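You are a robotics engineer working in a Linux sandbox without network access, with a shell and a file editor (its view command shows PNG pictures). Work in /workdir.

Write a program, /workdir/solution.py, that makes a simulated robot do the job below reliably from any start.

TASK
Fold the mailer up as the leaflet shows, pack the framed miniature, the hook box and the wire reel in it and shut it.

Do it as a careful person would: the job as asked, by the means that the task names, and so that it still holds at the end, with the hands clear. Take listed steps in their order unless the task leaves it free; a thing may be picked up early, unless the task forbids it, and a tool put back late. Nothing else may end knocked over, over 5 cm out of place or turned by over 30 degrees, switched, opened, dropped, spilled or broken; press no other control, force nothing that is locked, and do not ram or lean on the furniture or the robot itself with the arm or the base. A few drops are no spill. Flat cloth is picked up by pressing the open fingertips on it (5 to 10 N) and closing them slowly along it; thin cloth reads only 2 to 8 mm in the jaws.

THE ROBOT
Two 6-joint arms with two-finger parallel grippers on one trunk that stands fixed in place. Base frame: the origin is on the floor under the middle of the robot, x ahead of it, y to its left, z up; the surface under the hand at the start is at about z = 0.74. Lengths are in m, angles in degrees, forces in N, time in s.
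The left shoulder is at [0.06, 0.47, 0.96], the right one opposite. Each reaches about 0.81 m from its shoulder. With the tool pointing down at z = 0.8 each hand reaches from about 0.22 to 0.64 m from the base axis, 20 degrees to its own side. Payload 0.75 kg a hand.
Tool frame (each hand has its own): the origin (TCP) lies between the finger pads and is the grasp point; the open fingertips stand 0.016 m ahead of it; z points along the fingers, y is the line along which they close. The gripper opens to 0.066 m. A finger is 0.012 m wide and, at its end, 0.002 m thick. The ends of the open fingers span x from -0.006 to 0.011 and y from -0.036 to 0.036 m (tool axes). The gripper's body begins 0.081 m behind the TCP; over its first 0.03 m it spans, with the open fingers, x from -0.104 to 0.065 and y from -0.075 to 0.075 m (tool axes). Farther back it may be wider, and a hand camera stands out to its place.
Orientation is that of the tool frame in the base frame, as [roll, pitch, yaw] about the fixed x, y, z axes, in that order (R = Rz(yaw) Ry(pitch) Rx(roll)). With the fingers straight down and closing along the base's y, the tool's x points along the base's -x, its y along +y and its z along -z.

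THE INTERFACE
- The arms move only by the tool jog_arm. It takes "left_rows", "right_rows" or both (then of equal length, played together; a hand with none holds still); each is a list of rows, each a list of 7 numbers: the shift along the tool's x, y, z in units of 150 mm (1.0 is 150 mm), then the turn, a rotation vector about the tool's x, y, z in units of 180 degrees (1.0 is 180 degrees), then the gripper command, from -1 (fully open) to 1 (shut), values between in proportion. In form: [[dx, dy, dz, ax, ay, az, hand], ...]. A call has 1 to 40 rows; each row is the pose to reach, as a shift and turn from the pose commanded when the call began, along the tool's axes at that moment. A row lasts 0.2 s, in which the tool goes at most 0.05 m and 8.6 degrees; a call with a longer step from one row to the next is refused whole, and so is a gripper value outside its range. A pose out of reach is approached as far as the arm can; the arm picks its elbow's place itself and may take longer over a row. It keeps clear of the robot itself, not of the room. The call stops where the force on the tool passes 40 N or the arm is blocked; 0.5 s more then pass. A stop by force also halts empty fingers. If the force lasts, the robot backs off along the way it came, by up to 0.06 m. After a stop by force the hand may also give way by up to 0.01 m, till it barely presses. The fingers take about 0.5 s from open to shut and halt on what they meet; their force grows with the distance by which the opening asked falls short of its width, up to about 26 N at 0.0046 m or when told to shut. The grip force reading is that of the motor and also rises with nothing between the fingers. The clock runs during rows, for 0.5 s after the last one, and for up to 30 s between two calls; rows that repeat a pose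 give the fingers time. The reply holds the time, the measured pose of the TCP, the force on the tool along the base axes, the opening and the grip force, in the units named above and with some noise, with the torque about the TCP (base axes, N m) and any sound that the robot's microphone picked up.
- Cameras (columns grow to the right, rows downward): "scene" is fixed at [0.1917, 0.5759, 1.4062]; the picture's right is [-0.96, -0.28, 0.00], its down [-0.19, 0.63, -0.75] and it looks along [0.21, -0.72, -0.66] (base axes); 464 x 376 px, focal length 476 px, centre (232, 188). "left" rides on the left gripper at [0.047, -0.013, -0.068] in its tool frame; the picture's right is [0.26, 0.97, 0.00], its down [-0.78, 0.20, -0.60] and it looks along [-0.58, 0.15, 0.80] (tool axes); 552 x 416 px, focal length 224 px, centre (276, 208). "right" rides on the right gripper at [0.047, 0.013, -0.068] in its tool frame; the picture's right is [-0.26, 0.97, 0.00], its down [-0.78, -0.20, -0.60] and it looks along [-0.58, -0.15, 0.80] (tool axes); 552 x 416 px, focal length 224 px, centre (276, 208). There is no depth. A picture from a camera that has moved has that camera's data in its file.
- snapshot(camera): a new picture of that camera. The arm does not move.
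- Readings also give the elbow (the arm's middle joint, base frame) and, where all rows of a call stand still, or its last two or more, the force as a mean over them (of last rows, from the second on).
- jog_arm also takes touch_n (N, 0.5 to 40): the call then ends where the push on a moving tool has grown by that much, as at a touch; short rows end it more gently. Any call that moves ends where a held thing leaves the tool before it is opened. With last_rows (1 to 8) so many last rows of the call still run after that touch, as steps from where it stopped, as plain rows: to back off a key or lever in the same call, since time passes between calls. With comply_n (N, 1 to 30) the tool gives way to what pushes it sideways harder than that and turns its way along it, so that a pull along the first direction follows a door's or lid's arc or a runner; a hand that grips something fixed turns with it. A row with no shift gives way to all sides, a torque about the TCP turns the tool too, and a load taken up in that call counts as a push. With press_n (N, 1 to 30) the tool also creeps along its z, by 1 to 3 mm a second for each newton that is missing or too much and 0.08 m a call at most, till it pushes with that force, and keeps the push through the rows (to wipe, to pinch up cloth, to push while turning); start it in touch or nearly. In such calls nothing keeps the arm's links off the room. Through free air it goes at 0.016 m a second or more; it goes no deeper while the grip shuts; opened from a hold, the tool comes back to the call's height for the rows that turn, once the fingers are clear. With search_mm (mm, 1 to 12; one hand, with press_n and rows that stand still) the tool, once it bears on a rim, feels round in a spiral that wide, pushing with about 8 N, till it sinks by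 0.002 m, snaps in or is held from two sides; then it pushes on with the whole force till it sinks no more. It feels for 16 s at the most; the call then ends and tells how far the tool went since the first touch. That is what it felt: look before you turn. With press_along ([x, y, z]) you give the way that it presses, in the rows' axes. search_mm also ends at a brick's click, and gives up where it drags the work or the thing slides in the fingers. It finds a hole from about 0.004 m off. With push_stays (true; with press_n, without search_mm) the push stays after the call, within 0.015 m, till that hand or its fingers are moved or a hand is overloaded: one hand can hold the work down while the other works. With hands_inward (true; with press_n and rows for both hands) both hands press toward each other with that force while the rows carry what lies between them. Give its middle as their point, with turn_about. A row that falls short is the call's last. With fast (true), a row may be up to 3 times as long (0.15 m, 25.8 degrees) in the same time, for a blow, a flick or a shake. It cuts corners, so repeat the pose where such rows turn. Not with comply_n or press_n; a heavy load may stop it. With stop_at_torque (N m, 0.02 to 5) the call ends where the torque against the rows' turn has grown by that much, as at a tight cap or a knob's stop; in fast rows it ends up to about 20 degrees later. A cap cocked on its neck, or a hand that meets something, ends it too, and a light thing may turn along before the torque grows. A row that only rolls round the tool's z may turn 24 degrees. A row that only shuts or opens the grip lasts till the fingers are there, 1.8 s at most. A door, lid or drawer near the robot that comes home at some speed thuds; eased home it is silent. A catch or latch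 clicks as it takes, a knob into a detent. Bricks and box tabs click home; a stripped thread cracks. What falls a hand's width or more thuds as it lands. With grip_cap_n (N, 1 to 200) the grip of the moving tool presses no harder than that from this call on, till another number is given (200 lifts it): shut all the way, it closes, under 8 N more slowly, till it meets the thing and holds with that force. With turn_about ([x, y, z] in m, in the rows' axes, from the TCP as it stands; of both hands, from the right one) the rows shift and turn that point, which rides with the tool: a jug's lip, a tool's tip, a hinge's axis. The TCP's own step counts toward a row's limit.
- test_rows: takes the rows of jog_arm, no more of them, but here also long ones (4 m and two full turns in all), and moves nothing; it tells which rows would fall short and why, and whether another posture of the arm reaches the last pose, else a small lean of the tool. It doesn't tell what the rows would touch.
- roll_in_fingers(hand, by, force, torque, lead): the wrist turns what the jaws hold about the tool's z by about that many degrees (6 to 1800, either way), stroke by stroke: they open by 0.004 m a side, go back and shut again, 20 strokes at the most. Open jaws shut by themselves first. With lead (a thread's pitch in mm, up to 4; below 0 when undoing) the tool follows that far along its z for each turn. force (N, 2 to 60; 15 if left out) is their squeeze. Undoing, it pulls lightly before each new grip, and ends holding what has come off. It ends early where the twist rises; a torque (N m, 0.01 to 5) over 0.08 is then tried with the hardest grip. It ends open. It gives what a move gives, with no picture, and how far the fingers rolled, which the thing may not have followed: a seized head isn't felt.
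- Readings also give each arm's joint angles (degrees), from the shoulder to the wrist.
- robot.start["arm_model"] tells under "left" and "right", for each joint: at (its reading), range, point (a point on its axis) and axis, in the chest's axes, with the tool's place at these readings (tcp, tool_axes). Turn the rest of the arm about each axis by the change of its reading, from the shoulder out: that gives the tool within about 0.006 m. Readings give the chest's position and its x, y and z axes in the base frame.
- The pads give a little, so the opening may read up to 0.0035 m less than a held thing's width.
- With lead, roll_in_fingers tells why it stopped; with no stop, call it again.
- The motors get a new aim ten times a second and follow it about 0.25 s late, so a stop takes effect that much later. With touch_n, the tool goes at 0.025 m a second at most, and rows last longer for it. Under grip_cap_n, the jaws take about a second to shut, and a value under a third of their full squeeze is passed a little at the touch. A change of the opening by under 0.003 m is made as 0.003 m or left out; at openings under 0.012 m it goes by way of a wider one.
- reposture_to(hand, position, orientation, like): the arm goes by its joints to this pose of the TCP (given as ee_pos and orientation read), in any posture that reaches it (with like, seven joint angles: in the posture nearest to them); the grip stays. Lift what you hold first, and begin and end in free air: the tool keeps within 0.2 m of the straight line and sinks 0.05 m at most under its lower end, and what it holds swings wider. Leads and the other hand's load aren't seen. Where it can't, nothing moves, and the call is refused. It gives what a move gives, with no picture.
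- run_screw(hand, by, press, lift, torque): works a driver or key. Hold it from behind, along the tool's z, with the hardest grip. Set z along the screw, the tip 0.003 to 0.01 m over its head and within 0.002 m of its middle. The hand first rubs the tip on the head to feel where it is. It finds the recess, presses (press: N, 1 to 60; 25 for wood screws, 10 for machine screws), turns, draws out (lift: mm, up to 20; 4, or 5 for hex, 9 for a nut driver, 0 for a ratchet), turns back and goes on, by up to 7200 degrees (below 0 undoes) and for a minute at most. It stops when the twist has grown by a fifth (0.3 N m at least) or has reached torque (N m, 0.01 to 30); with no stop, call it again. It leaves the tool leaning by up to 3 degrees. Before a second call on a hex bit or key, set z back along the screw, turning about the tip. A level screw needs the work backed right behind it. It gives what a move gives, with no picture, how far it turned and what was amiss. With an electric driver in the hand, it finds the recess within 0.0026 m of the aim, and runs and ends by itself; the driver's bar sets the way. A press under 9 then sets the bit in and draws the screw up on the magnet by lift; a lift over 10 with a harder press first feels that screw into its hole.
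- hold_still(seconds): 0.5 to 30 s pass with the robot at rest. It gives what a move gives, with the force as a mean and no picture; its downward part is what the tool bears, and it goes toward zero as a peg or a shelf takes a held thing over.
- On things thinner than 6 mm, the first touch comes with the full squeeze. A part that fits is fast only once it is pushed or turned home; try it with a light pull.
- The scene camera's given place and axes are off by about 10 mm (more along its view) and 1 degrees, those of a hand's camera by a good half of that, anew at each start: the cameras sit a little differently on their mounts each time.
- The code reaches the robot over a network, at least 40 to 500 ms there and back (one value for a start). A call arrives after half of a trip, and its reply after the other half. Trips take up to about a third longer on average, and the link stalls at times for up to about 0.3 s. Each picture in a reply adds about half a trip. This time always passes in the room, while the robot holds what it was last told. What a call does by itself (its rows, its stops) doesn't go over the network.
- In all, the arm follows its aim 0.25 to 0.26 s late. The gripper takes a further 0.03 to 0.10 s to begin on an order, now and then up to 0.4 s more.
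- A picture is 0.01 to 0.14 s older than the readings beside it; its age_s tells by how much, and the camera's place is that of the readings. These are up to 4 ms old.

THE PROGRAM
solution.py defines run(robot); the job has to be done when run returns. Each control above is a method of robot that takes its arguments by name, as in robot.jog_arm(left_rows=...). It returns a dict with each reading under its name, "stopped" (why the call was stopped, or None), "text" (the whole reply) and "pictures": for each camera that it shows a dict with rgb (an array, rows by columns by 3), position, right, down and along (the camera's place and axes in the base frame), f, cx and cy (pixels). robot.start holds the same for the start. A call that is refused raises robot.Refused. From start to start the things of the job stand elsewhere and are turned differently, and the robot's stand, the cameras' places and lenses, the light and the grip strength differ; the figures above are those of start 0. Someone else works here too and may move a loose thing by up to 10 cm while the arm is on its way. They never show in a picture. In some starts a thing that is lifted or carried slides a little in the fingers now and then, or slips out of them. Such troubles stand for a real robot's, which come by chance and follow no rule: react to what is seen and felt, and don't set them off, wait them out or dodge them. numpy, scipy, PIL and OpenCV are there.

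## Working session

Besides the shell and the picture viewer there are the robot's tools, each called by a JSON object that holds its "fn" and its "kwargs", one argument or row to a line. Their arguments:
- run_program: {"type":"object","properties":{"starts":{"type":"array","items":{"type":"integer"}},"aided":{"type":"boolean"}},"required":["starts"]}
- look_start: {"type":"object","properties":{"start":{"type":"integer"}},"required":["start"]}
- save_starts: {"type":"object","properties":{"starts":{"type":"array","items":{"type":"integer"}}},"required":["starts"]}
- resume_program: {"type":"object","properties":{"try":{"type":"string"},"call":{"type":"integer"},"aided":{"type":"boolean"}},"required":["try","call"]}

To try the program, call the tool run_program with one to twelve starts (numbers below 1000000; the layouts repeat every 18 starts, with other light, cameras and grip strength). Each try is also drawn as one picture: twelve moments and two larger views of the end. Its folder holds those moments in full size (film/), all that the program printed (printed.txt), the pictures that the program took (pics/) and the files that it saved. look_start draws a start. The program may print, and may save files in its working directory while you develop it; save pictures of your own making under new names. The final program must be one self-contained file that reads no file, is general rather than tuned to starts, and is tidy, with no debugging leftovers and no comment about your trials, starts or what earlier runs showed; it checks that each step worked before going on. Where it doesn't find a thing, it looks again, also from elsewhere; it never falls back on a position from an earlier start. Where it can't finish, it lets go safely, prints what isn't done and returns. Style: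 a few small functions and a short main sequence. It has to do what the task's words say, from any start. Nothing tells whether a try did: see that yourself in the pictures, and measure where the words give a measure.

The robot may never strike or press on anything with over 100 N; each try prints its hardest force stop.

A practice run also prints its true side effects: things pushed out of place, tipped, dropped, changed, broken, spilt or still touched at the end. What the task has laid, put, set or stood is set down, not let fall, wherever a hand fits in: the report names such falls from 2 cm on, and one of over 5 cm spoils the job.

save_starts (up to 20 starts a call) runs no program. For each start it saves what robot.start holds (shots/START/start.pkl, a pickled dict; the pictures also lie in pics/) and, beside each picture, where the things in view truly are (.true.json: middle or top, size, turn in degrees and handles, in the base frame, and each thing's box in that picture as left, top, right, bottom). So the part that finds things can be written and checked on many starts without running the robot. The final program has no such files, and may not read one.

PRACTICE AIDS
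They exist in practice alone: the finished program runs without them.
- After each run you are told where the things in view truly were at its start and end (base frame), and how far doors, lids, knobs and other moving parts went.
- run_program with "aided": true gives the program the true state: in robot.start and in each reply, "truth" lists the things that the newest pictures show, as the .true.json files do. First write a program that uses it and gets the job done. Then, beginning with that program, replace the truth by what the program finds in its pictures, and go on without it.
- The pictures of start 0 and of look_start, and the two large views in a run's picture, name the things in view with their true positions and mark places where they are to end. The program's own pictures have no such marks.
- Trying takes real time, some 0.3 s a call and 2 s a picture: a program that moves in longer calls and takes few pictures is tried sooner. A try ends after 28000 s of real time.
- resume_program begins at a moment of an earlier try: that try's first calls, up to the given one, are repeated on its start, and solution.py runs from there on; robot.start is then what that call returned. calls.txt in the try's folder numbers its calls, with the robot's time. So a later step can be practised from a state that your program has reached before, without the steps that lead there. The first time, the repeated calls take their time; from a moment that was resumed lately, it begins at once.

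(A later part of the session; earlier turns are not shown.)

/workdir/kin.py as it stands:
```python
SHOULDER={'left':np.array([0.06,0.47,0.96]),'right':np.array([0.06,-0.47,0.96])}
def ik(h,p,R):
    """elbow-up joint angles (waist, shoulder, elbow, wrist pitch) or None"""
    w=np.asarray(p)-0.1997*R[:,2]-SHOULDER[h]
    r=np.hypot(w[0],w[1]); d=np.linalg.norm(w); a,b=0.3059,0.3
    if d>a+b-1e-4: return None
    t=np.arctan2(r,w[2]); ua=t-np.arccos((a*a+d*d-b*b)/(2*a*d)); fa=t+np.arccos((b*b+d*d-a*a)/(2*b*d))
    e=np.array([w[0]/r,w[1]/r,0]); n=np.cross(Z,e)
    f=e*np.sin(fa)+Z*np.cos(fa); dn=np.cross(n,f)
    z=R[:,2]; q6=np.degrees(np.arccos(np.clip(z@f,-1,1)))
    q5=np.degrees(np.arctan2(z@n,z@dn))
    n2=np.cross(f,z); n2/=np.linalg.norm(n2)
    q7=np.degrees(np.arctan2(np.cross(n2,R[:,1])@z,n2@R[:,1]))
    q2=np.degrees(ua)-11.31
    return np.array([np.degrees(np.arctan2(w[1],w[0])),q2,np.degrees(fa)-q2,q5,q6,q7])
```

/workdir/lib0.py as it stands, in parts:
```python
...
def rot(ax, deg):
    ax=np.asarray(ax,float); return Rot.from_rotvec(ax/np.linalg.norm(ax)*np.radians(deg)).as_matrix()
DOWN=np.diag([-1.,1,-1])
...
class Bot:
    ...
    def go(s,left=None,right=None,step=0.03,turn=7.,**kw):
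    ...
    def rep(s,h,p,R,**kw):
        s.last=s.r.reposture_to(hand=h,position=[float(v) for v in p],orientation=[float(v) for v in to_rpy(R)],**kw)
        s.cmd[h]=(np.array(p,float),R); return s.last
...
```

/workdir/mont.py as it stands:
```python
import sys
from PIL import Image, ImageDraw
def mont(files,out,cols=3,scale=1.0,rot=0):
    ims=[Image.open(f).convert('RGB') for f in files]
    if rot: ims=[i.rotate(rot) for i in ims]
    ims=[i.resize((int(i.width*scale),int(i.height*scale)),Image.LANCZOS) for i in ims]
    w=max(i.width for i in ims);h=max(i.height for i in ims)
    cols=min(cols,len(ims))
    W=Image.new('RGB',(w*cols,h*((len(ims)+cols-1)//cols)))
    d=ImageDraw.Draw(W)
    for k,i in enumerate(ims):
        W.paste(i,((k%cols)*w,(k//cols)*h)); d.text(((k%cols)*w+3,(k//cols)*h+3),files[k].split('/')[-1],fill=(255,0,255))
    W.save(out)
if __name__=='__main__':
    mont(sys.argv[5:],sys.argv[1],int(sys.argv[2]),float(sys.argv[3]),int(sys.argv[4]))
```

```bash
cd /workdir; P=runs/003_start0/pics; python3 mont.py v/a.png 3 1 0 $P/003_right.png $P/006_right.png $P/008_right.png $P/010_right.png $P/013_right.png $P/015_right.png;  python3 mont.py v/b.png 3 1 0 $P/020_right.png $P/023_right.png $P/027_right.png $P/030_right.png $P/034_right.png $P/024_left.png
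python3 -c "
import pickle
L=pickle.load(open('runs/003_start0/log.pkl','rb'))
T={}
for l in L:
    for t in l[3]: T[t['name']]=t
for n in ['mailer lid','mailer front wall','mailer tuck flap','mailer left lid wing','mailer leaflet']: print(T[n])
print(list(T))
print([t.get('box') for t in L[0][3]])
"
```

```text
{'name': 'mailer lid', 'centre': [0.516, -0.095, 0.741], 'moves': 'turns', 'axis': [-0.02, -1.0, 0.0], 'pivot': [0.463, -0.093, 0.741], 'now': -0.0, 'shut_open': [90.0, 0.0]}
{'name': 'mailer front wall', 'centre': [0.261, -0.089, 0.741], 'moves': 'turns', 'axis': [0.02, 1.0, 0.0], 'pivot': [0.293, -0.09, 0.741], 'now': 0.0, 'shut_open': [90.0, 0.0]}
{'name': 'mailer tuck flap', 'centre': [0.596, -0.096, 0.741], 'handles': [[0.616, -0.097, 0.741]], 'moves': 'turns', 'axis': [-0.02, -1.0, 0.0], 'pivot': [0.568, -0.096, 0.741], 'now': -0.0, 'shut_open': [90.0, 0.0]}
{'name': 'mailer left lid wing', 'centre': [0.519, 0.021, 0.741], 'handles': [[0.53, 0.043, 0.741]], 'moves': 'turns', 'axis': [1.0, -0.02, 0.0], 'pivot': [0.516, -0.003, 0.741], 'now': 0.0, 'shut_open': [90.0, 0.0]}Traceback (most recent call last):
  File "<string>", line 7, in <module>
    for n in ['mailer lid','mailer front wall','mailer tuck flap','mailer left lid wing','mailer leaflet']: print(T[n])
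                                                                                                                  ~^^^
KeyError: 'mailer leaflet'
```

View /workdir/v/a.png

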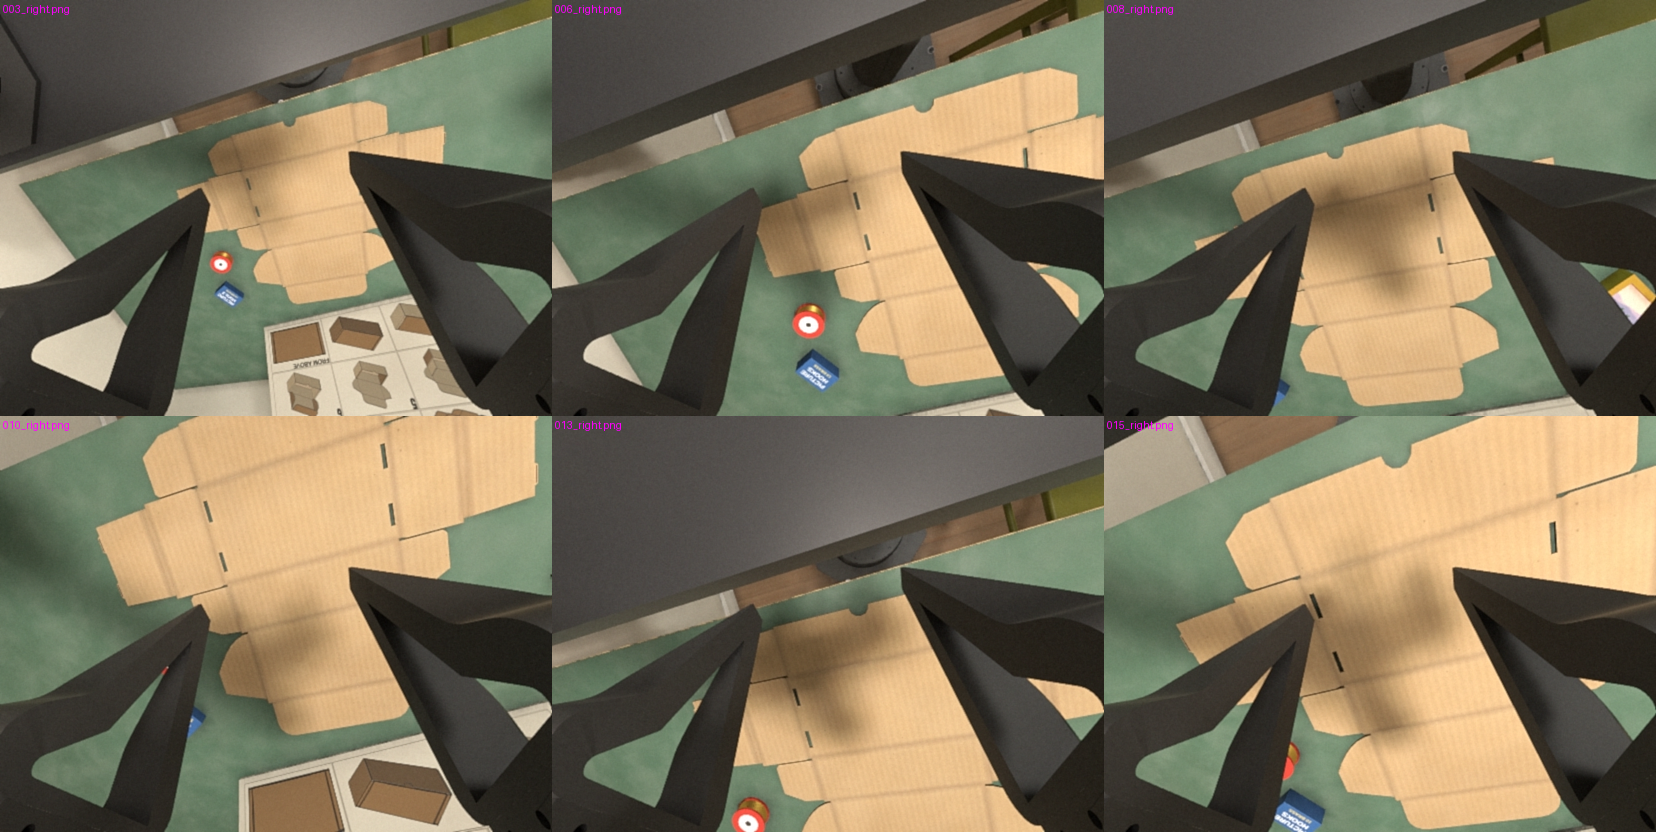

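View /workdir/v/b.png

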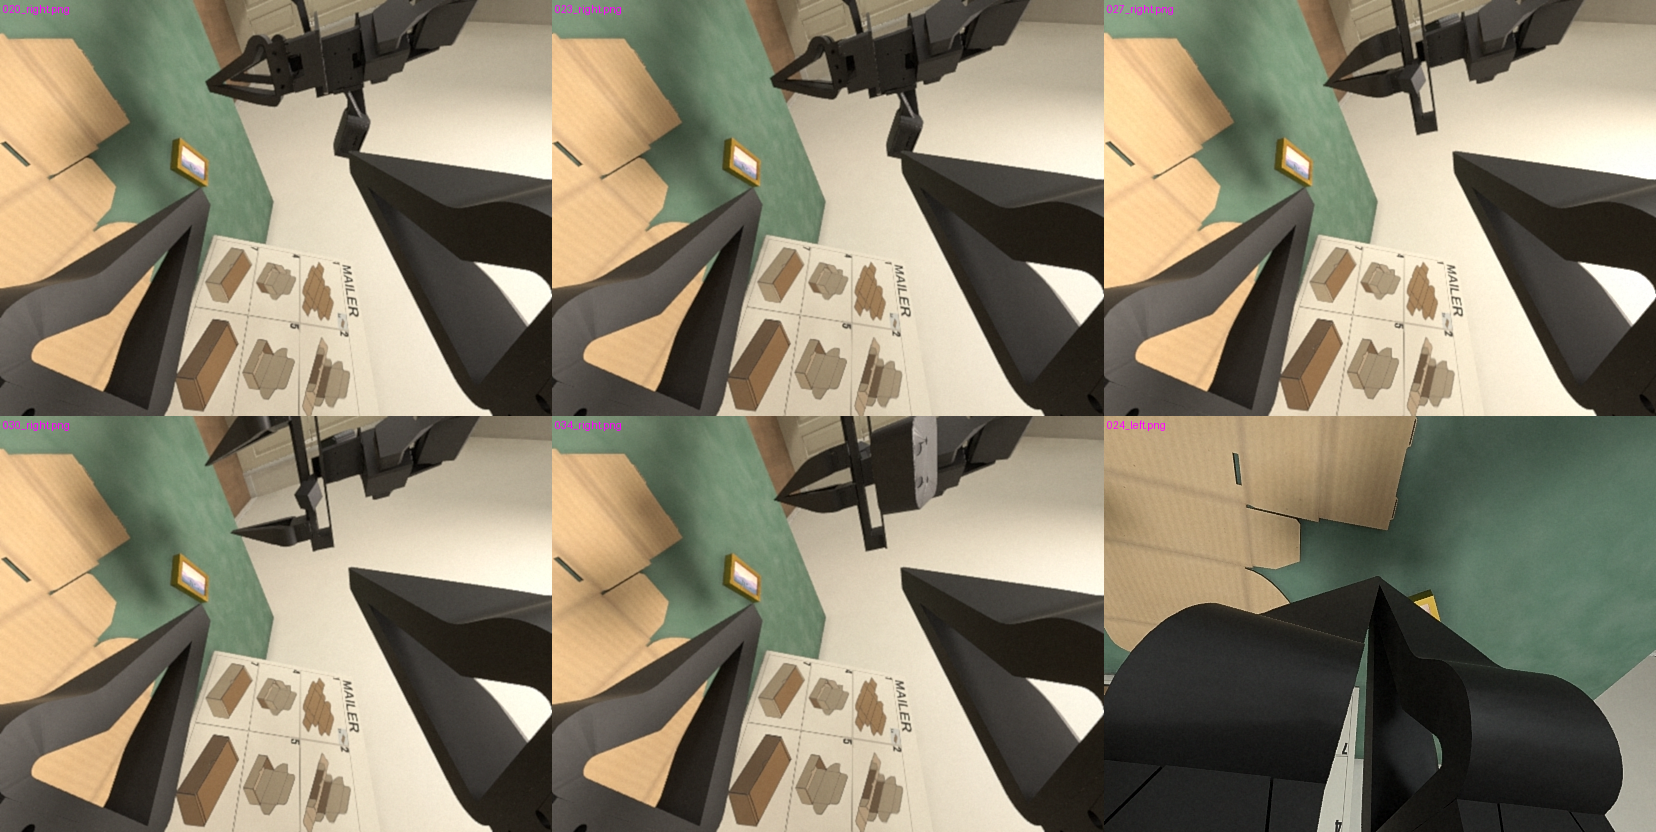

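```bash
cd /workdir; cat > /tmp/r.py <<'EOF'
import pickle,numpy as np,cv2
L=pickle.load(open('runs/003_start0/log.pkl','rb'))
th=np.radians(-1.2); c=np.array([0.3465,-0.091])
def rect(p,s=2000):
    u,v=np.meshgrid(np.arange(-0.26,0.26,1/s),np.arange(-0.15,0.30,1/s))
    P=np.stack([c[0]+np.cos(th)*v-np.sin(th)*u,c[1]+np.sin(th)*v+np.cos(th)*u,np.full_like(u,0.743)],-1)-p['position']
    z=P@p['along']; x=P@p['right']/z*p['f']+p['cx']; y=P@p['down']/z*p['f']+p['cy']
    im=cv2.remap(p['rgb'],x.astype('f4'),y.astype('f4'),cv2.INTER_CUBIC)
    for uu in (-.103,.103,-.166,.166): cv2.line(im,(int((uu+.26)*s),0),(int((uu+.26)*s),2000),(255,0,0),1)
    for vv in (-.054,.053,.116,.2215): cv2.line(im,(0,int((vv+.15)*s)),(2000,int((vv+.15)*s)),(255,0,0),1)
    return im
ims=[rect(L[i][1],1100) for i in (0,1,2,3,4,5)]
cv2.imwrite('v/a.png',np.vstack([np.hstack(ims[:3]),np.hstack(ims[3:])])[...,::-1])
EOF
python3 /tmp/r.py
```

```text
(no output)
```

View /workdir/v/a.png

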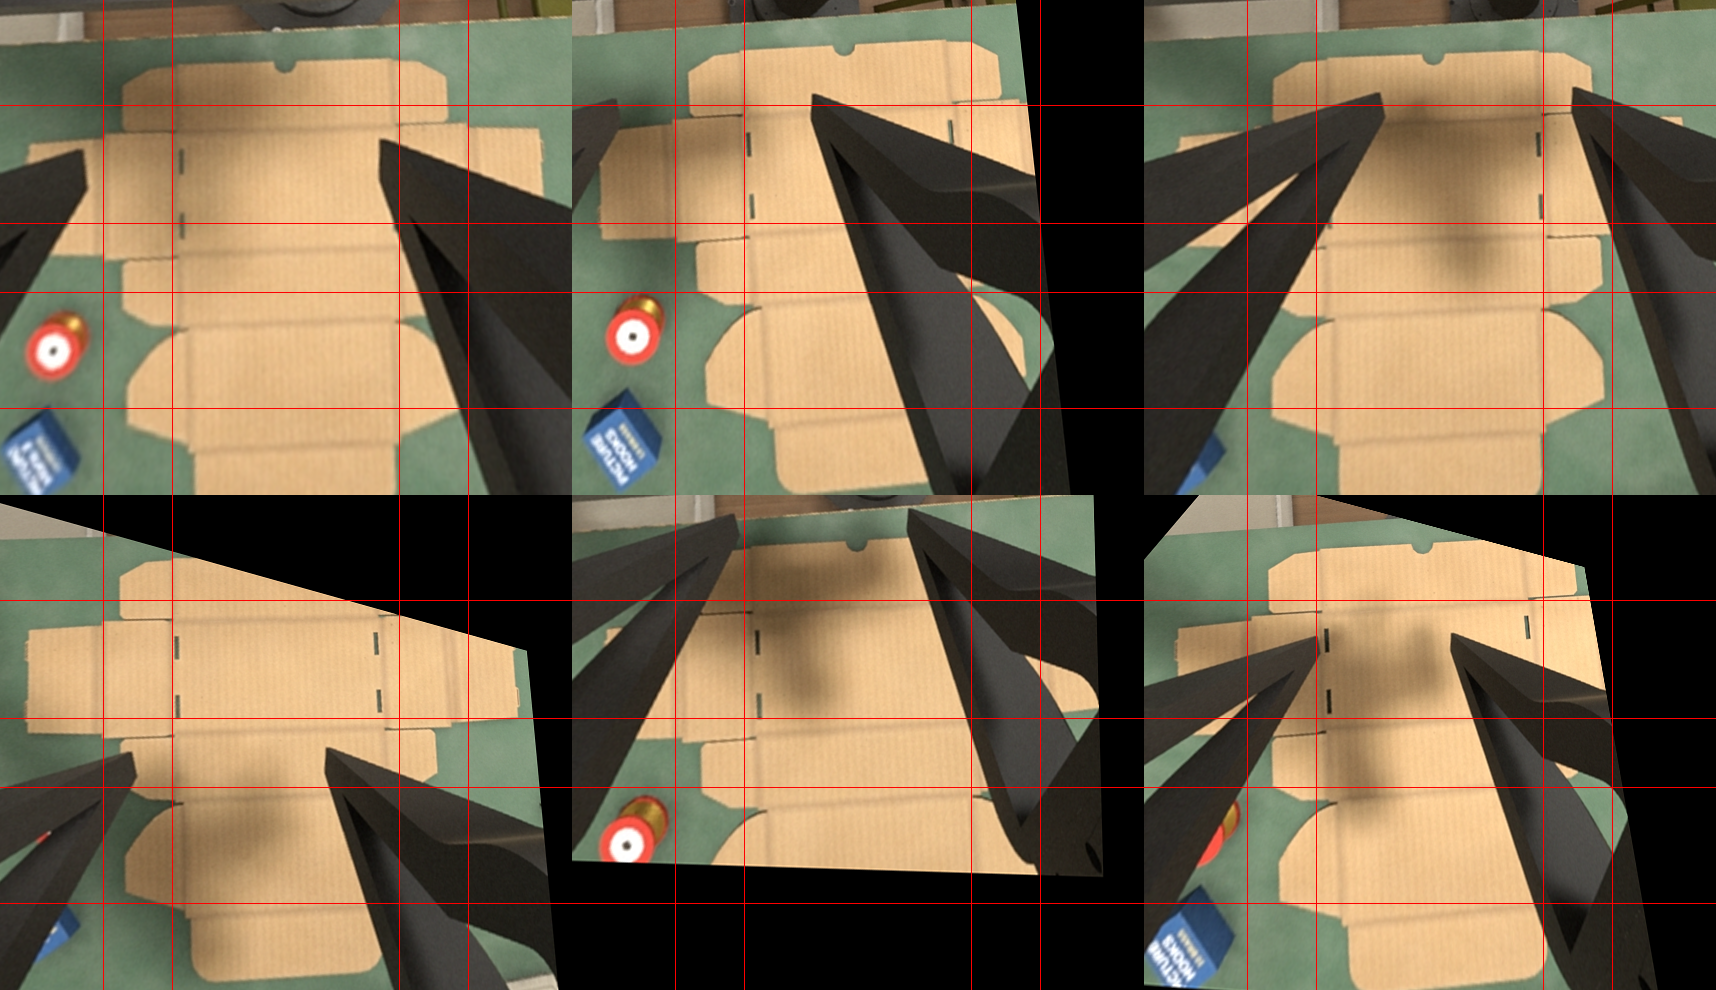

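```bash
cd /workdir; python3 -c "
import json,numpy as np,collections
np.set_printoptions(precision=2,suppress=True)
A=collections.defaultdict(lambda: collections.defaultdict(list))
for i in range(18):
    T={}
    for c in ['scene','left','right']:
        for t in json.load(open(f'shots/{i}/pics/000_{c}.true.json'))['things']: T[t['name']]=t
    m=T['mailer']; c=np.array(m['centre'])
    if not('mailer right inner wall' in T and 'mailer left inner wall' in T): continue
    d=np.array(T['mailer left inner wall']['centre'])-np.array(T['mailer right inner wall']['centre'])
    ey=d/np.linalg.norm(d); ex=np.array([ey[1],-ey[0],0]); R=np.array([ex,ey,[0,0,1]])
    for n,t in T.items():
        if not n.startswith('mailer ') or 'leaf' in n: continue
        for k in ('centre','pivot','top'):
            if k in t: A[n][k].append(R@(np.array(t[k])-c)*1000)
        if 'handles' in t: A[n]['h'].append(R@(np.array(t['handles'][0])-c)*1000)
for n in sorted(A): print(n,len(list(A[n].values())[0]),*[(k,np.mean(v,0)[:2].round(1).tolist()) for k,v in A[n].items()])
"
cat > /tmp/r.py <<'EOF'
import pickle,numpy as np,cv2
L=pickle.load(open('runs/003_start0/log.pkl','rb'))
p=L[3][1]
# rough pose from a few corners, then a large rectified view
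th=np.radians(-1.2); c=np.array([0.3465,-0.091])
def back(px,py):
    u=px/1100-0.26; v=(py-495)/1100-0.15
    P=np.array([c[0]+np.cos(th)*v-np.sin(th)*u,c[1]+np.sin(th)*v+np.cos(th)*u,0.743])-p['position']
    return [P@p['right']/(P@p['along'])*p['f']+p['cx'],P@p['down']/(P@p['along'])*p['f']+p['cy']]
img=np.array([back(*q) for q in [(169,620),(171,736),(387,729),(384,616),(28,630),(28,733),(519,716),(187,917)]])
obj=np.array([[-.054,-.103,0],[.053,-.103,0],[.053,.103,0],[-.054,.103,0],[-.048,-.234,0],[.048,-.234,0],[.048,.234,0],[.2215,-.092,0]])
K=np.array([[p['f'],0,p['cx']],[0,p['f'],p['cy']],[0,0,1]])
ok,rv,tv=cv2.solvePnP(obj,img,K,None,flags=cv2.SOLVEPNP_IPPE); rv,tv=cv2.solvePnPRefineLM(obj,img,K,None,rv,tv)
print(cv2.projectPoints(obj,rv,tv,K,None)[0][:,0]-img)
s=3200
u,v=np.meshgrid(np.arange(-0.25,0.25,1/s),np.arange(-0.13,0.29,1/s))
q=cv2.projectPoints(np.stack([v,u,0*u],-1).reshape(-1,3),rv,tv,K,None)[0].reshape(*u.shape,2).astype('f4')
im=cv2.remap(p['rgb'],q[...,0],q[...,1],cv2.INTER_CUBIC)
for k in range(-24,25,2):
    for j in range(-12,29,2):
        cv2.circle(im,(int(round((k/100+.25)*s)),int(round((j/100+.13)*s))),3 if k%10==0 and j%10==0 else 1,(255,0,0),-1)
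cv2.imwrite('v/a.png',im[...,::-1])
EOF
python3 /tmp/r.py
```

```text
mailer back wall 7 ('centre', [85.8, -0.0]) ('pivot', [53.9, -0.1])
mailer front wall 7 ('centre', [-85.2, 0.3]) ('pivot', [-54.1, -0.2])
mailer inside 13 ('top', [4.1, -0.1])
mailer left back ear 12 ('centre', [84.3, 123.7]) ('pivot', [86.3, 99.8]) ('h', [80.3, 141.7])
mailer left front ear 12 ('centre', [-84.0, 123.9]) ('pivot', [-86.2, 99.9]) ('h', [-80.1, 141.9])
mailer left inner wall 13 ('centre', [0.1, 204.2]) ('pivot', [0.1, 173.2]) ('h', [0.2, 227.3])
mailer left lid wing 5 ('centre', [170.1, 115.1]) ('pivot', [168.0, 91.7]) ('h', [180.6, 137.8])
mailer left outer wall 13 ('centre', [0.1, 135.0]) ('pivot', [0.1, 103.3])
mailer left wall top 13 ('centre', [0.1, 169.9]) ('pivot', [0.1, 166.2])
mailer lid 2 ('centre', [169.9, -0.3]) ('pivot', [117.6, 0.0])
mailer right back ear 12 ('centre', [84.2, -123.7]) ('pivot', [86.3, -100.0]) ('h', [80.3, -142.0])
mailer right front ear 6 ('centre', [-84.2, -123.8]) ('pivot', [-86.3, -99.8]) ('h', [-80.3, -141.7])
mailer right inner wall 13 ('centre', [0.1, -204.1]) ('pivot', [0.0, -173.1]) ('h', [-0.1, -227.4])
mailer right lid wing 4 ('centre', [169.5, -115.2]) ('pivot', [167.6, -92.1]) ('h', [180.1, -138.1])
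mailer right outer wall 11 ('centre', [-0.2, -135.0]) ('pivot', [-0.1, -103.2])
mailer right wall top 13 ('centre', [0.1, -169.9]) ('pivot', [-0.1, -166.3])
[[-0.05113873  0.97447514]
 [-0.18327581 -1.56196855]
 [ 0.66277204 -2.07929567]
 [-0.70689357  0.97444137]
 [-0.8947204   0.41732613]
 [ 0.02603707  0.2210257 ]
 [ 0.84276065  1.3528558 ]
 [ 0.30046479 -0.78602739]]
```

View /workdir/v/a.png

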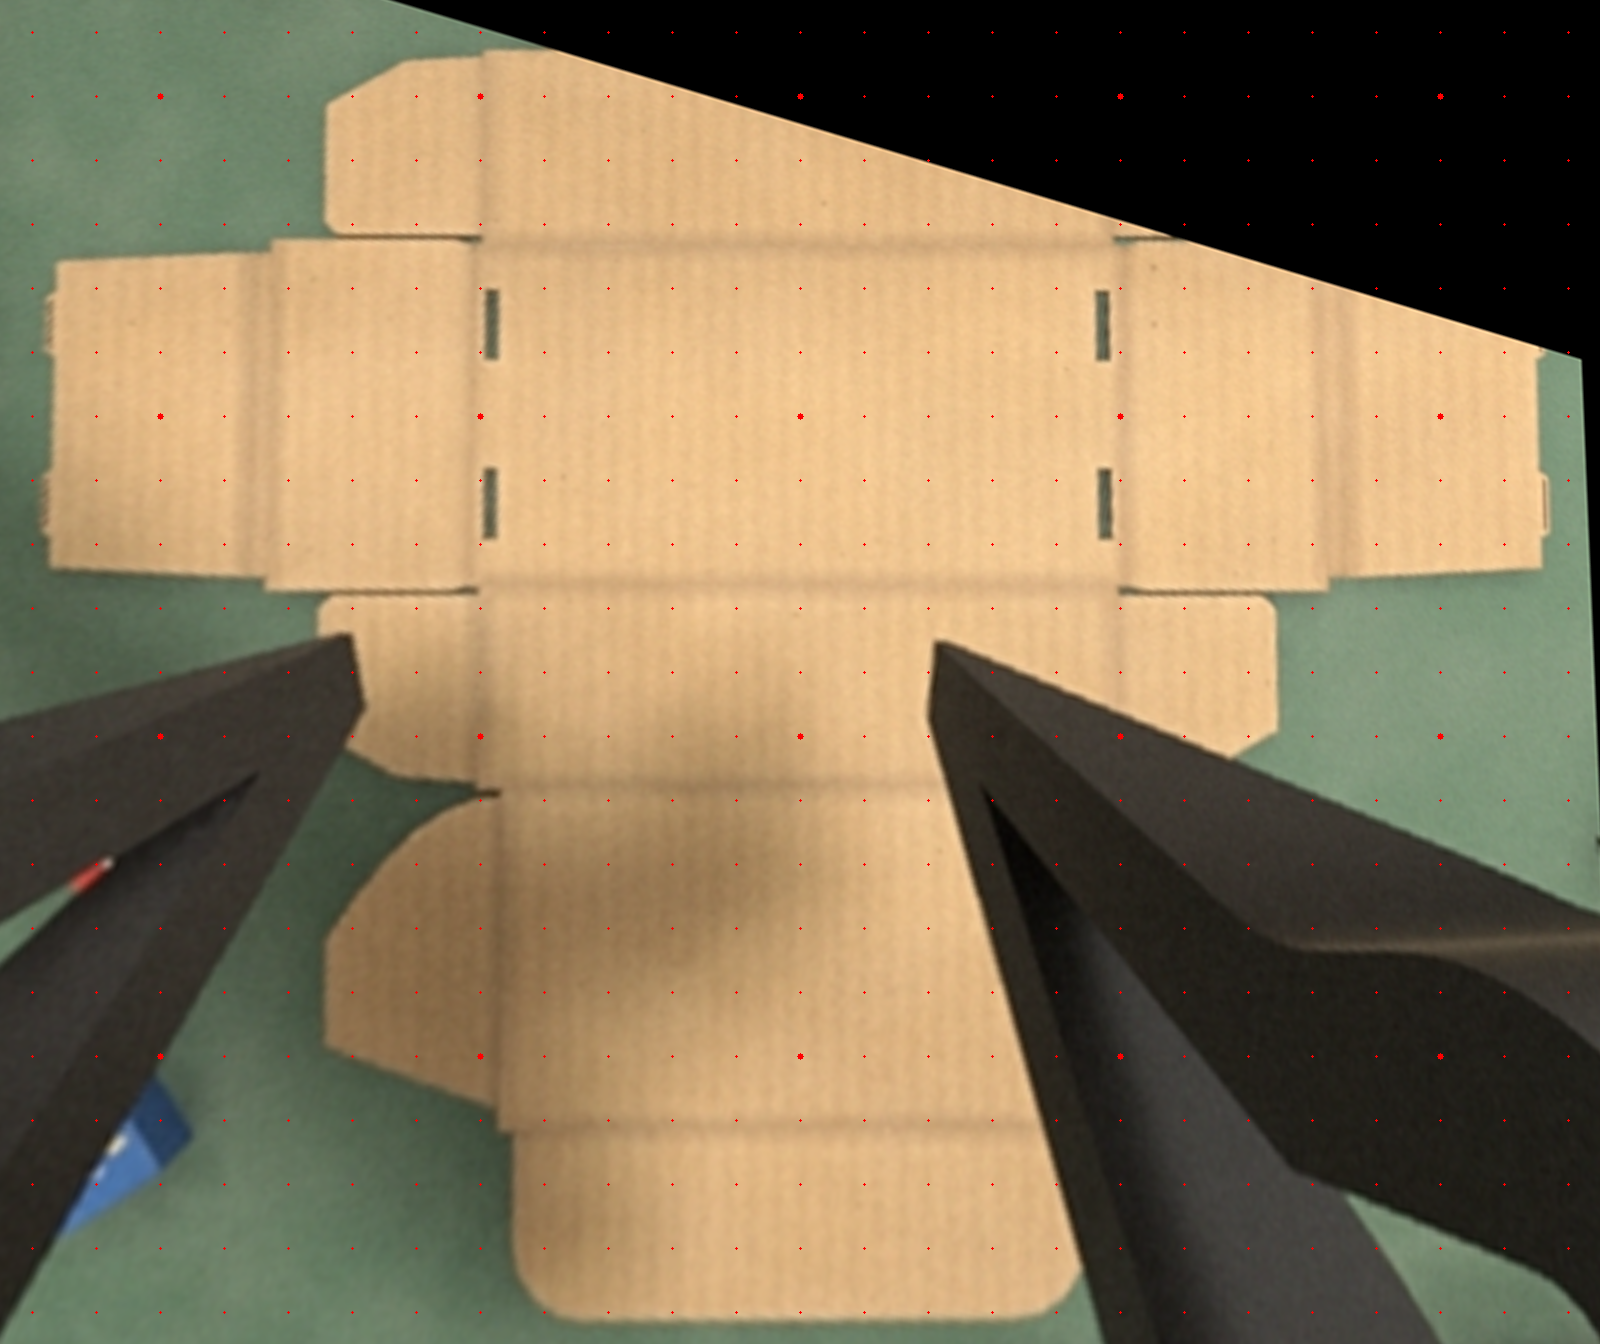

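```bash
cd /workdir; cat > model.py <<'EOF'
TABLE=0.74; CARD=0.003
def _mirror(half): return half+[(x,-y) for x,y in half[::-1]]
def _panels():
    """name: (parent, point on the hinge, hinge axis, outline), in mm in the flat blank; x toward the lid, y to the left"""
    P={'base':(None,(0,0),(0,0),_mirror([(-54,103.2),(54,103.2)])),
       'front':('base',(-54,0),(0,1),_mirror([(-116.5,100),(-54,100)])),
       'back':('base',(54,0),(0,-1),_mirror([(54,100),(117.6,100)])),
       'lid':('back',(117.6,0),(0,-1),_mirror([(117.6,92),(222,92)])),
       'tuck':('lid',(222,0),(0,-1),_mirror([(222,89),(261,89),(270,86.6),(276.6,80),(279,71)]))}
    for side,s in (('L',1),('R',-1)):
        ear=[(56,100),(56,144),(60,148),(100,148),(113,124),(114.5,100)]
        for name,parent,y,pts in (
            ('outer','base',103.2,[(-54.5,103.2),(-54.5,166.3),(54.5,166.3),(54.5,103.2)]),
            ('top','outer'+side,166.3,[(-51,166.3),(-51,173.2),(51,173.2),(51,166.3)]),
            ('inner','top'+side,173.2,[(-51,173.2),(-48,234),(48,234),(51,173.2)]),
            ('fear','front',100,[(-x,y) for x,y in ear]),('bear','back',100,ear),
            ('wing','lid',92,[(118,92),(122,105),(130,117),(145,132),(165,146),(196,146),(214,92)])):
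            P[name+side]=(parent,(0,s*y),(s,0),[(x,s*y) for x,y in pts])
    out={}
    for n,(parent,at,axis,pts) in P.items():
        q=np.array(pts,float)/1000
        if np.sum(q[:,0]*np.roll(q[:,1],-1)-q[:,1]*np.roll(q[:,0],-1))<0: q=q[::-1]
        out[n]=(parent,np.array([*at,0])/1000,np.array([*axis,0.]),np.c_[q,np.zeros(len(q))])
    return out
PANELS=_panels()
def frames(ang):
    F={}
    for n,(parent,at,axis,_) in PANELS.items():
        if parent is None: F[n]=(np.eye(3),np.zeros(3)); continue
        R=cv2.Rodrigues(axis*np.radians(ang.get(n,0.)))[0]; Rp,tp=F[parent]
        F[n]=(Rp@R,tp+Rp@(at-R@at))
    return F
EOF
cat > e3.py <<'EOF'
def run(robot):
    b=Bot(robot); log=[]
    T={t['name']:t for t in robot.start['truth']}
    c=np.array(T['mailer']['centre'])
    def snap(h):
        r=robot.snapshot(camera=h)
        log.append((h,r['pictures'][h],{k:v for k,v in b.last.items() if k!='pictures'},b.cmd[h]))
    rng=np.random.default_rng(1)
    for h,s,o in (('left',1,'right'),('right',-1,'left')):
        b.rep(o,[0.32,-s*0.42,1.02],DOWN)
        n=0
        while n<16:
            yaw=rng.uniform(-100,100)-s*30; 
            tilt=rng.uniform(0,45); az=rng.uniform(-110,110)
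            e=c-SHOULDER[h]; e[2]=0; e/=np.linalg.norm(e)
            R=rot(np.cross(rot(Z,az)@e,Z),tilt)@rot(Z,yaw)@DOWN
            d=rng.uniform(0.16,0.30)
            look=R@np.array([-0.30,0.05*s,0.95]); 
            if look[2]>-0.55: continue
            cam=c+[0.03,0.03*s,0]+rng.normal(0,0.02,3)*[1,1,0]-look*d
            p=cam-R@np.array([0.047,-0.013*s,-0.068])
            q=ik(h,p,R)
            if q is None or q[1]>64 or q[2]<14 or abs(q[3])>120 or not 20<q[4]<115 or abs(q[5])>150 or p[2]<0.81 or p[0]<0.25 or (p-0.12*R[:,2])[0]<0.27: continue
            n+=1
            r=b.go(**{h:[(p,R)]*2})
            if 'reach' in r['text'] or r['stopped']:
                print('fail',q); b.rep(h,p,R)
            snap(h)
    pickle.dump((log,T,robot.start['arm_model']),open('log.pkl','wb'))
EOF
cat lib0.py kin.py e3.py > solution.py
```

```text
(no output)
```

{"fn": "run_program", "kwargs": {
  "starts": [2,0],
  "aided": true
}}

```text
start 2: the program ran to its end; ended at 127 s after 67 calls; force stops 0; side effects: none; picture: runs/004_start2/film.png
truly, at the start (base frame, m): mailer middle [0.348, -0.009, 0.741], turned -86.0 degrees; framed miniature middle [0.528, 0.241, 0.748], turned 60.0 degrees; mailer inside top [0.352, -0.008, 0.743], turned -86.0 degrees; hook box middle [0.414, -0.351, 0.748], turned -44.0 degrees; wire reel middle [0.52, -0.318, 0.748], turned -110.0 degrees; mailer right inner wall middle [0.363, -0.212, 0.741], turned to 0.0 degrees (shut 90.0, open 0.0); mailer right wall top middle [0.36, -0.178, 0.741], turned to 0.0 degrees (shut 90.0, open 0.0); mailer right outer wall middle [0.358, -0.143, 0.741], turned to -0.0 degrees (shut 90.0, open 0.0); mailer right back ear middle [0.441, -0.126, 0.741], turned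 to 0.0 degrees (shut 90.0, open 0.0); mailer right front ear middle [0.273, -0.138, 0.741], turned to -0.0 degrees (shut 90.0, open 0.0); mailer left outer wall middle [0.339, 0.126, 0.741], turned to -0.0 degrees (shut 90.0, open 0.0); mailer left back ear middle [0.423, 0.121, 0.741], turned to 0.0 degrees (shut 90.0, open 0.0); mailer right lid wing middle [0.525, -0.112, 0.741], turned to 0.0 degrees (shut 90.0, open 0.0); mailer left wall top middle [0.336, 0.161, 0.741], turned to 0.0 degrees (shut 90.0, open 0.0); mailer back wall middle [0.434, -0.003, 0.741], turned to -0.0 degrees (shut 90.0, open 0.0); mailer left front ear middle [0.255, 0.109, 0.741], turned to -0.0 degrees (shut 90.0, open 0.0)
truly, at the end (base frame, m): mailer middle [0.348, -0.009, 0.741], turned -86.0 degrees; framed miniature middle [0.528, 0.241, 0.748], turned 60.0 degrees; mailer inside top [0.352, -0.008, 0.743], turned -86.0 degrees; hook box middle [0.414, -0.351, 0.748], turned -44.0 degrees; wire reel middle [0.52, -0.318, 0.748], turned -110.0 degrees; mailer back wall middle [0.434, -0.003, 0.741], turned to -0.0 degrees (shut 90.0, open 0.0); mailer front wall middle [0.263, -0.015, 0.741], turned to 0.0 degrees (shut 90.0, open 0.0); mailer left outer wall middle [0.339, 0.126, 0.741], turned to -0.0 degrees (shut 90.0, open 0.0); mailer left back ear middle [0.423, 0.121, 0.741], turned to 0.0 degrees (shut 90.0, open 0.0); mailer left front ear middle [0.255, 0.109, 0.741], turned to -0.0 degrees (shut 90.0, open 0.0); mailer right outer wall middle [0.358, -0.143, 0.741], turned to -0.0 degrees (shut 90.0, open 0.0); mailer left wall top middle [0.336, 0.161, 0.741], turned to 0.0 degrees (shut 90.0, open 0.0); mailer right back ear middle [0.441, -0.126, 0.741],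 turned to 0.0 degrees (shut 90.0, open 0.0); mailer lid middle [0.517, 0.003, 0.741], turned to -0.0 degrees (shut 90.0, open 0.0); mailer right front ear middle [0.273, -0.138, 0.741], turned to -0.0 degrees (shut 90.0, open 0.0); mailer right wall top middle [0.36, -0.178, 0.741], turned to 0.0 degrees (shut 90.0, open 0.0)
truly, parts that move: mailer right inner wall turns from 90 (shut) to 0 (open) degrees: 0 at the start, 0 to 0 on the way, 0 at the end; mailer right wall top turns from 90 (shut) to 0 (open) degrees: 0 at the start, 0 to 0 on the way, 0 at the end; mailer right outer wall turns from 90 (shut) to 0 (open) degrees: -0 at the start, -0 to -0 on the way, -0 at the end; mailer right back ear turns from 90 (shut) to 0 (open) degrees: 0 at the start, 0 to 0 on the way, 0 at the end; mailer right front ear turns from 90 (shut) to 0 (open) degrees: -0 at the start, -0 to -0 on the way, -0 at the end; mailer left outer wall turns from 90 (shut) to 0 (open) degrees: -0 at the start, -0 to -0 on the way, -0 at the end; mailer left back ear turns from 90 (shut) to 0 (open) degrees: 0 at the start, 0 to 0 on the way, 0 at the end; mailer right lid wing turns from 90 (shut) to 0 (open) degrees: 0 at the start, 0 to 0 on the way, 0 at the end
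fail [ 62.1418  33.4292  73.3634  -7.9149  70.9245 125.3855]

start 0: the program ran to its end; ended at 101 s after 66 calls; force stops 0; side effects: none; picture: runs/004_start0/film.png
truly, at the start (base frame, m): mailer middle [0.347, -0.091, 0.741], turned -91.0 degrees; framed miniature middle [0.506, 0.205, 0.748], turned 32.0 degrees; mailer inside top [0.351, -0.091, 0.743], turned -91.0 degrees; hook box middle [0.554, -0.313, 0.748], turned -148.0 degrees; wire reel middle [0.465, -0.297, 0.748], turned 95.0 degrees; mailer left outer wall middle [0.35, 0.044, 0.741], turned to -0.0 degrees (shut 90.0, open 0.0); mailer left wall top middle [0.35, 0.079, 0.741], turned to 0.0 degrees (shut 90.0, open 0.0); mailer left inner wall middle [0.351, 0.113, 0.741], turned to 0.0 degrees (shut 90.0, open 0.0); mailer left back ear middle [0.433, 0.031, 0.741], turned to 0.0 degrees (shut 90.0, open 0.0); mailer right back ear middle [0.428, -0.216, 0.741], turned to 0.0 degrees (shut 90.0, open 0.0); mailer left front ear middle [0.265, 0.035, 0.741], turned to -0.0 degrees (shut 90.0, open 0.0); mailer right wall top middle [0.343, -0.261, 0.741], turned to 0.0 degrees (shut 90.0, open 0.0); mailer right inner wall middle [0.342, -0.295, 0.741], turned to 0.0 degrees (shut 90.0, open 0.0); mailer right outer wall middle [0.343, -0.226, 0.741], turned to -0.0 degrees (shut 90.0, open 0.0); mailer right lid wing middle [0.514, -0.21, 0.741], turned to 0.0 degrees (shut 90.0, open 0.0); mailer back wall middle [0.432, -0.093, 0.741], turned to -0.0 degrees (shut 90.0, open 0.0)
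truly, at the end (base frame, m): mailer middle [0.347, -0.091, 0.741], turned -91.0 degrees; framed miniature middle [0.506, 0.205, 0.748], turned 32.0 degrees; mailer inside top [0.351, -0.091, 0.743], turned -91.0 degrees; hook box middle [0.554, -0.313, 0.748], turned -148.0 degrees; wire reel middle [0.465, -0.297, 0.748], turned 95.0 degrees; mailer right outer wall middle [0.343, -0.226, 0.741], turned to -0.0 degrees (shut 90.0, open 0.0); mailer right back ear middle [0.428, -0.216, 0.741], turned to 0.0 degrees (shut 90.0, open 0.0); mailer back wall middle [0.432, -0.093, 0.741], turned to -0.0 degrees (shut 90.0, open 0.0); mailer right wall top middle [0.343, -0.261, 0.741], turned to 0.0 degrees (shut 90.0, open 0.0); mailer right front ear middle [0.26, -0.213, 0.741], turned to -0.0 degrees (shut 90.0, open 0.0); mailer front wall middle [0.261, -0.089, 0.741], turned to 0.0 degrees (shut 90.0, open 0.0); mailer right inner wall middle [0.342, -0.295, 0.741], turned to 0.0 degrees (shut 90.0, open 0.0); mailer right lid wing middle [0.514, -0.21, 0.741], turned to 0.0 degrees (shut 90.0, open 0.0); mailer lid middle [0.516, -0.095, 0.741], turned to -0.0 degrees (shut 90.0, open 0.0); mailer left outer wall middle [0.35, 0.044, 0.741], turned to -0.0 degrees (shut 90.0, open 0.0); mailer left back ear middle [0.433, 0.031, 0.741], turned to 0.0 degrees (shut 90.0, open 0.0)
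truly, parts that move: mailer left outer wall turns from 90 (shut) to 0 (open) degrees: -0 at the start, -0 to -0 on the way, -0 at the end; mailer left wall top turns from 90 (shut) to 0 (open) degrees: 0 at the start, 0 to 0 on the way, 0 at the end; mailer left inner wall turns from 90 (shut) to 0 (open) degrees: 0 at the start, 0 to 0 on the way, 0 at the end; mailer left back ear turns from 90 (shut) to 0 (open) degrees: 0 at the start, 0 to 0 on the way, 0 at the end; mailer right back ear turns from 90 (shut) to 0 (open) degrees: 0 at the start, 0 to 0 on the way, 0 at the end; mailer left front ear turns from 90 (shut) to 0 (open) degrees: -0 at the start, -0 to -0 on the way, -0 at the end; mailer right wall top turns from 90 (shut) to 0 (open) degrees: 0 at the start, 0 to 0 on the way, 0 at the end; mailer right inner wall turns from 90 (shut) to 0 (open) degrees: 0 at the start, 0 to 0 on the way, 0 at the end
```

```bash
cd /workdir; ls runs
```

```text
002_start0
003_start0
004_start0
004_start2
```

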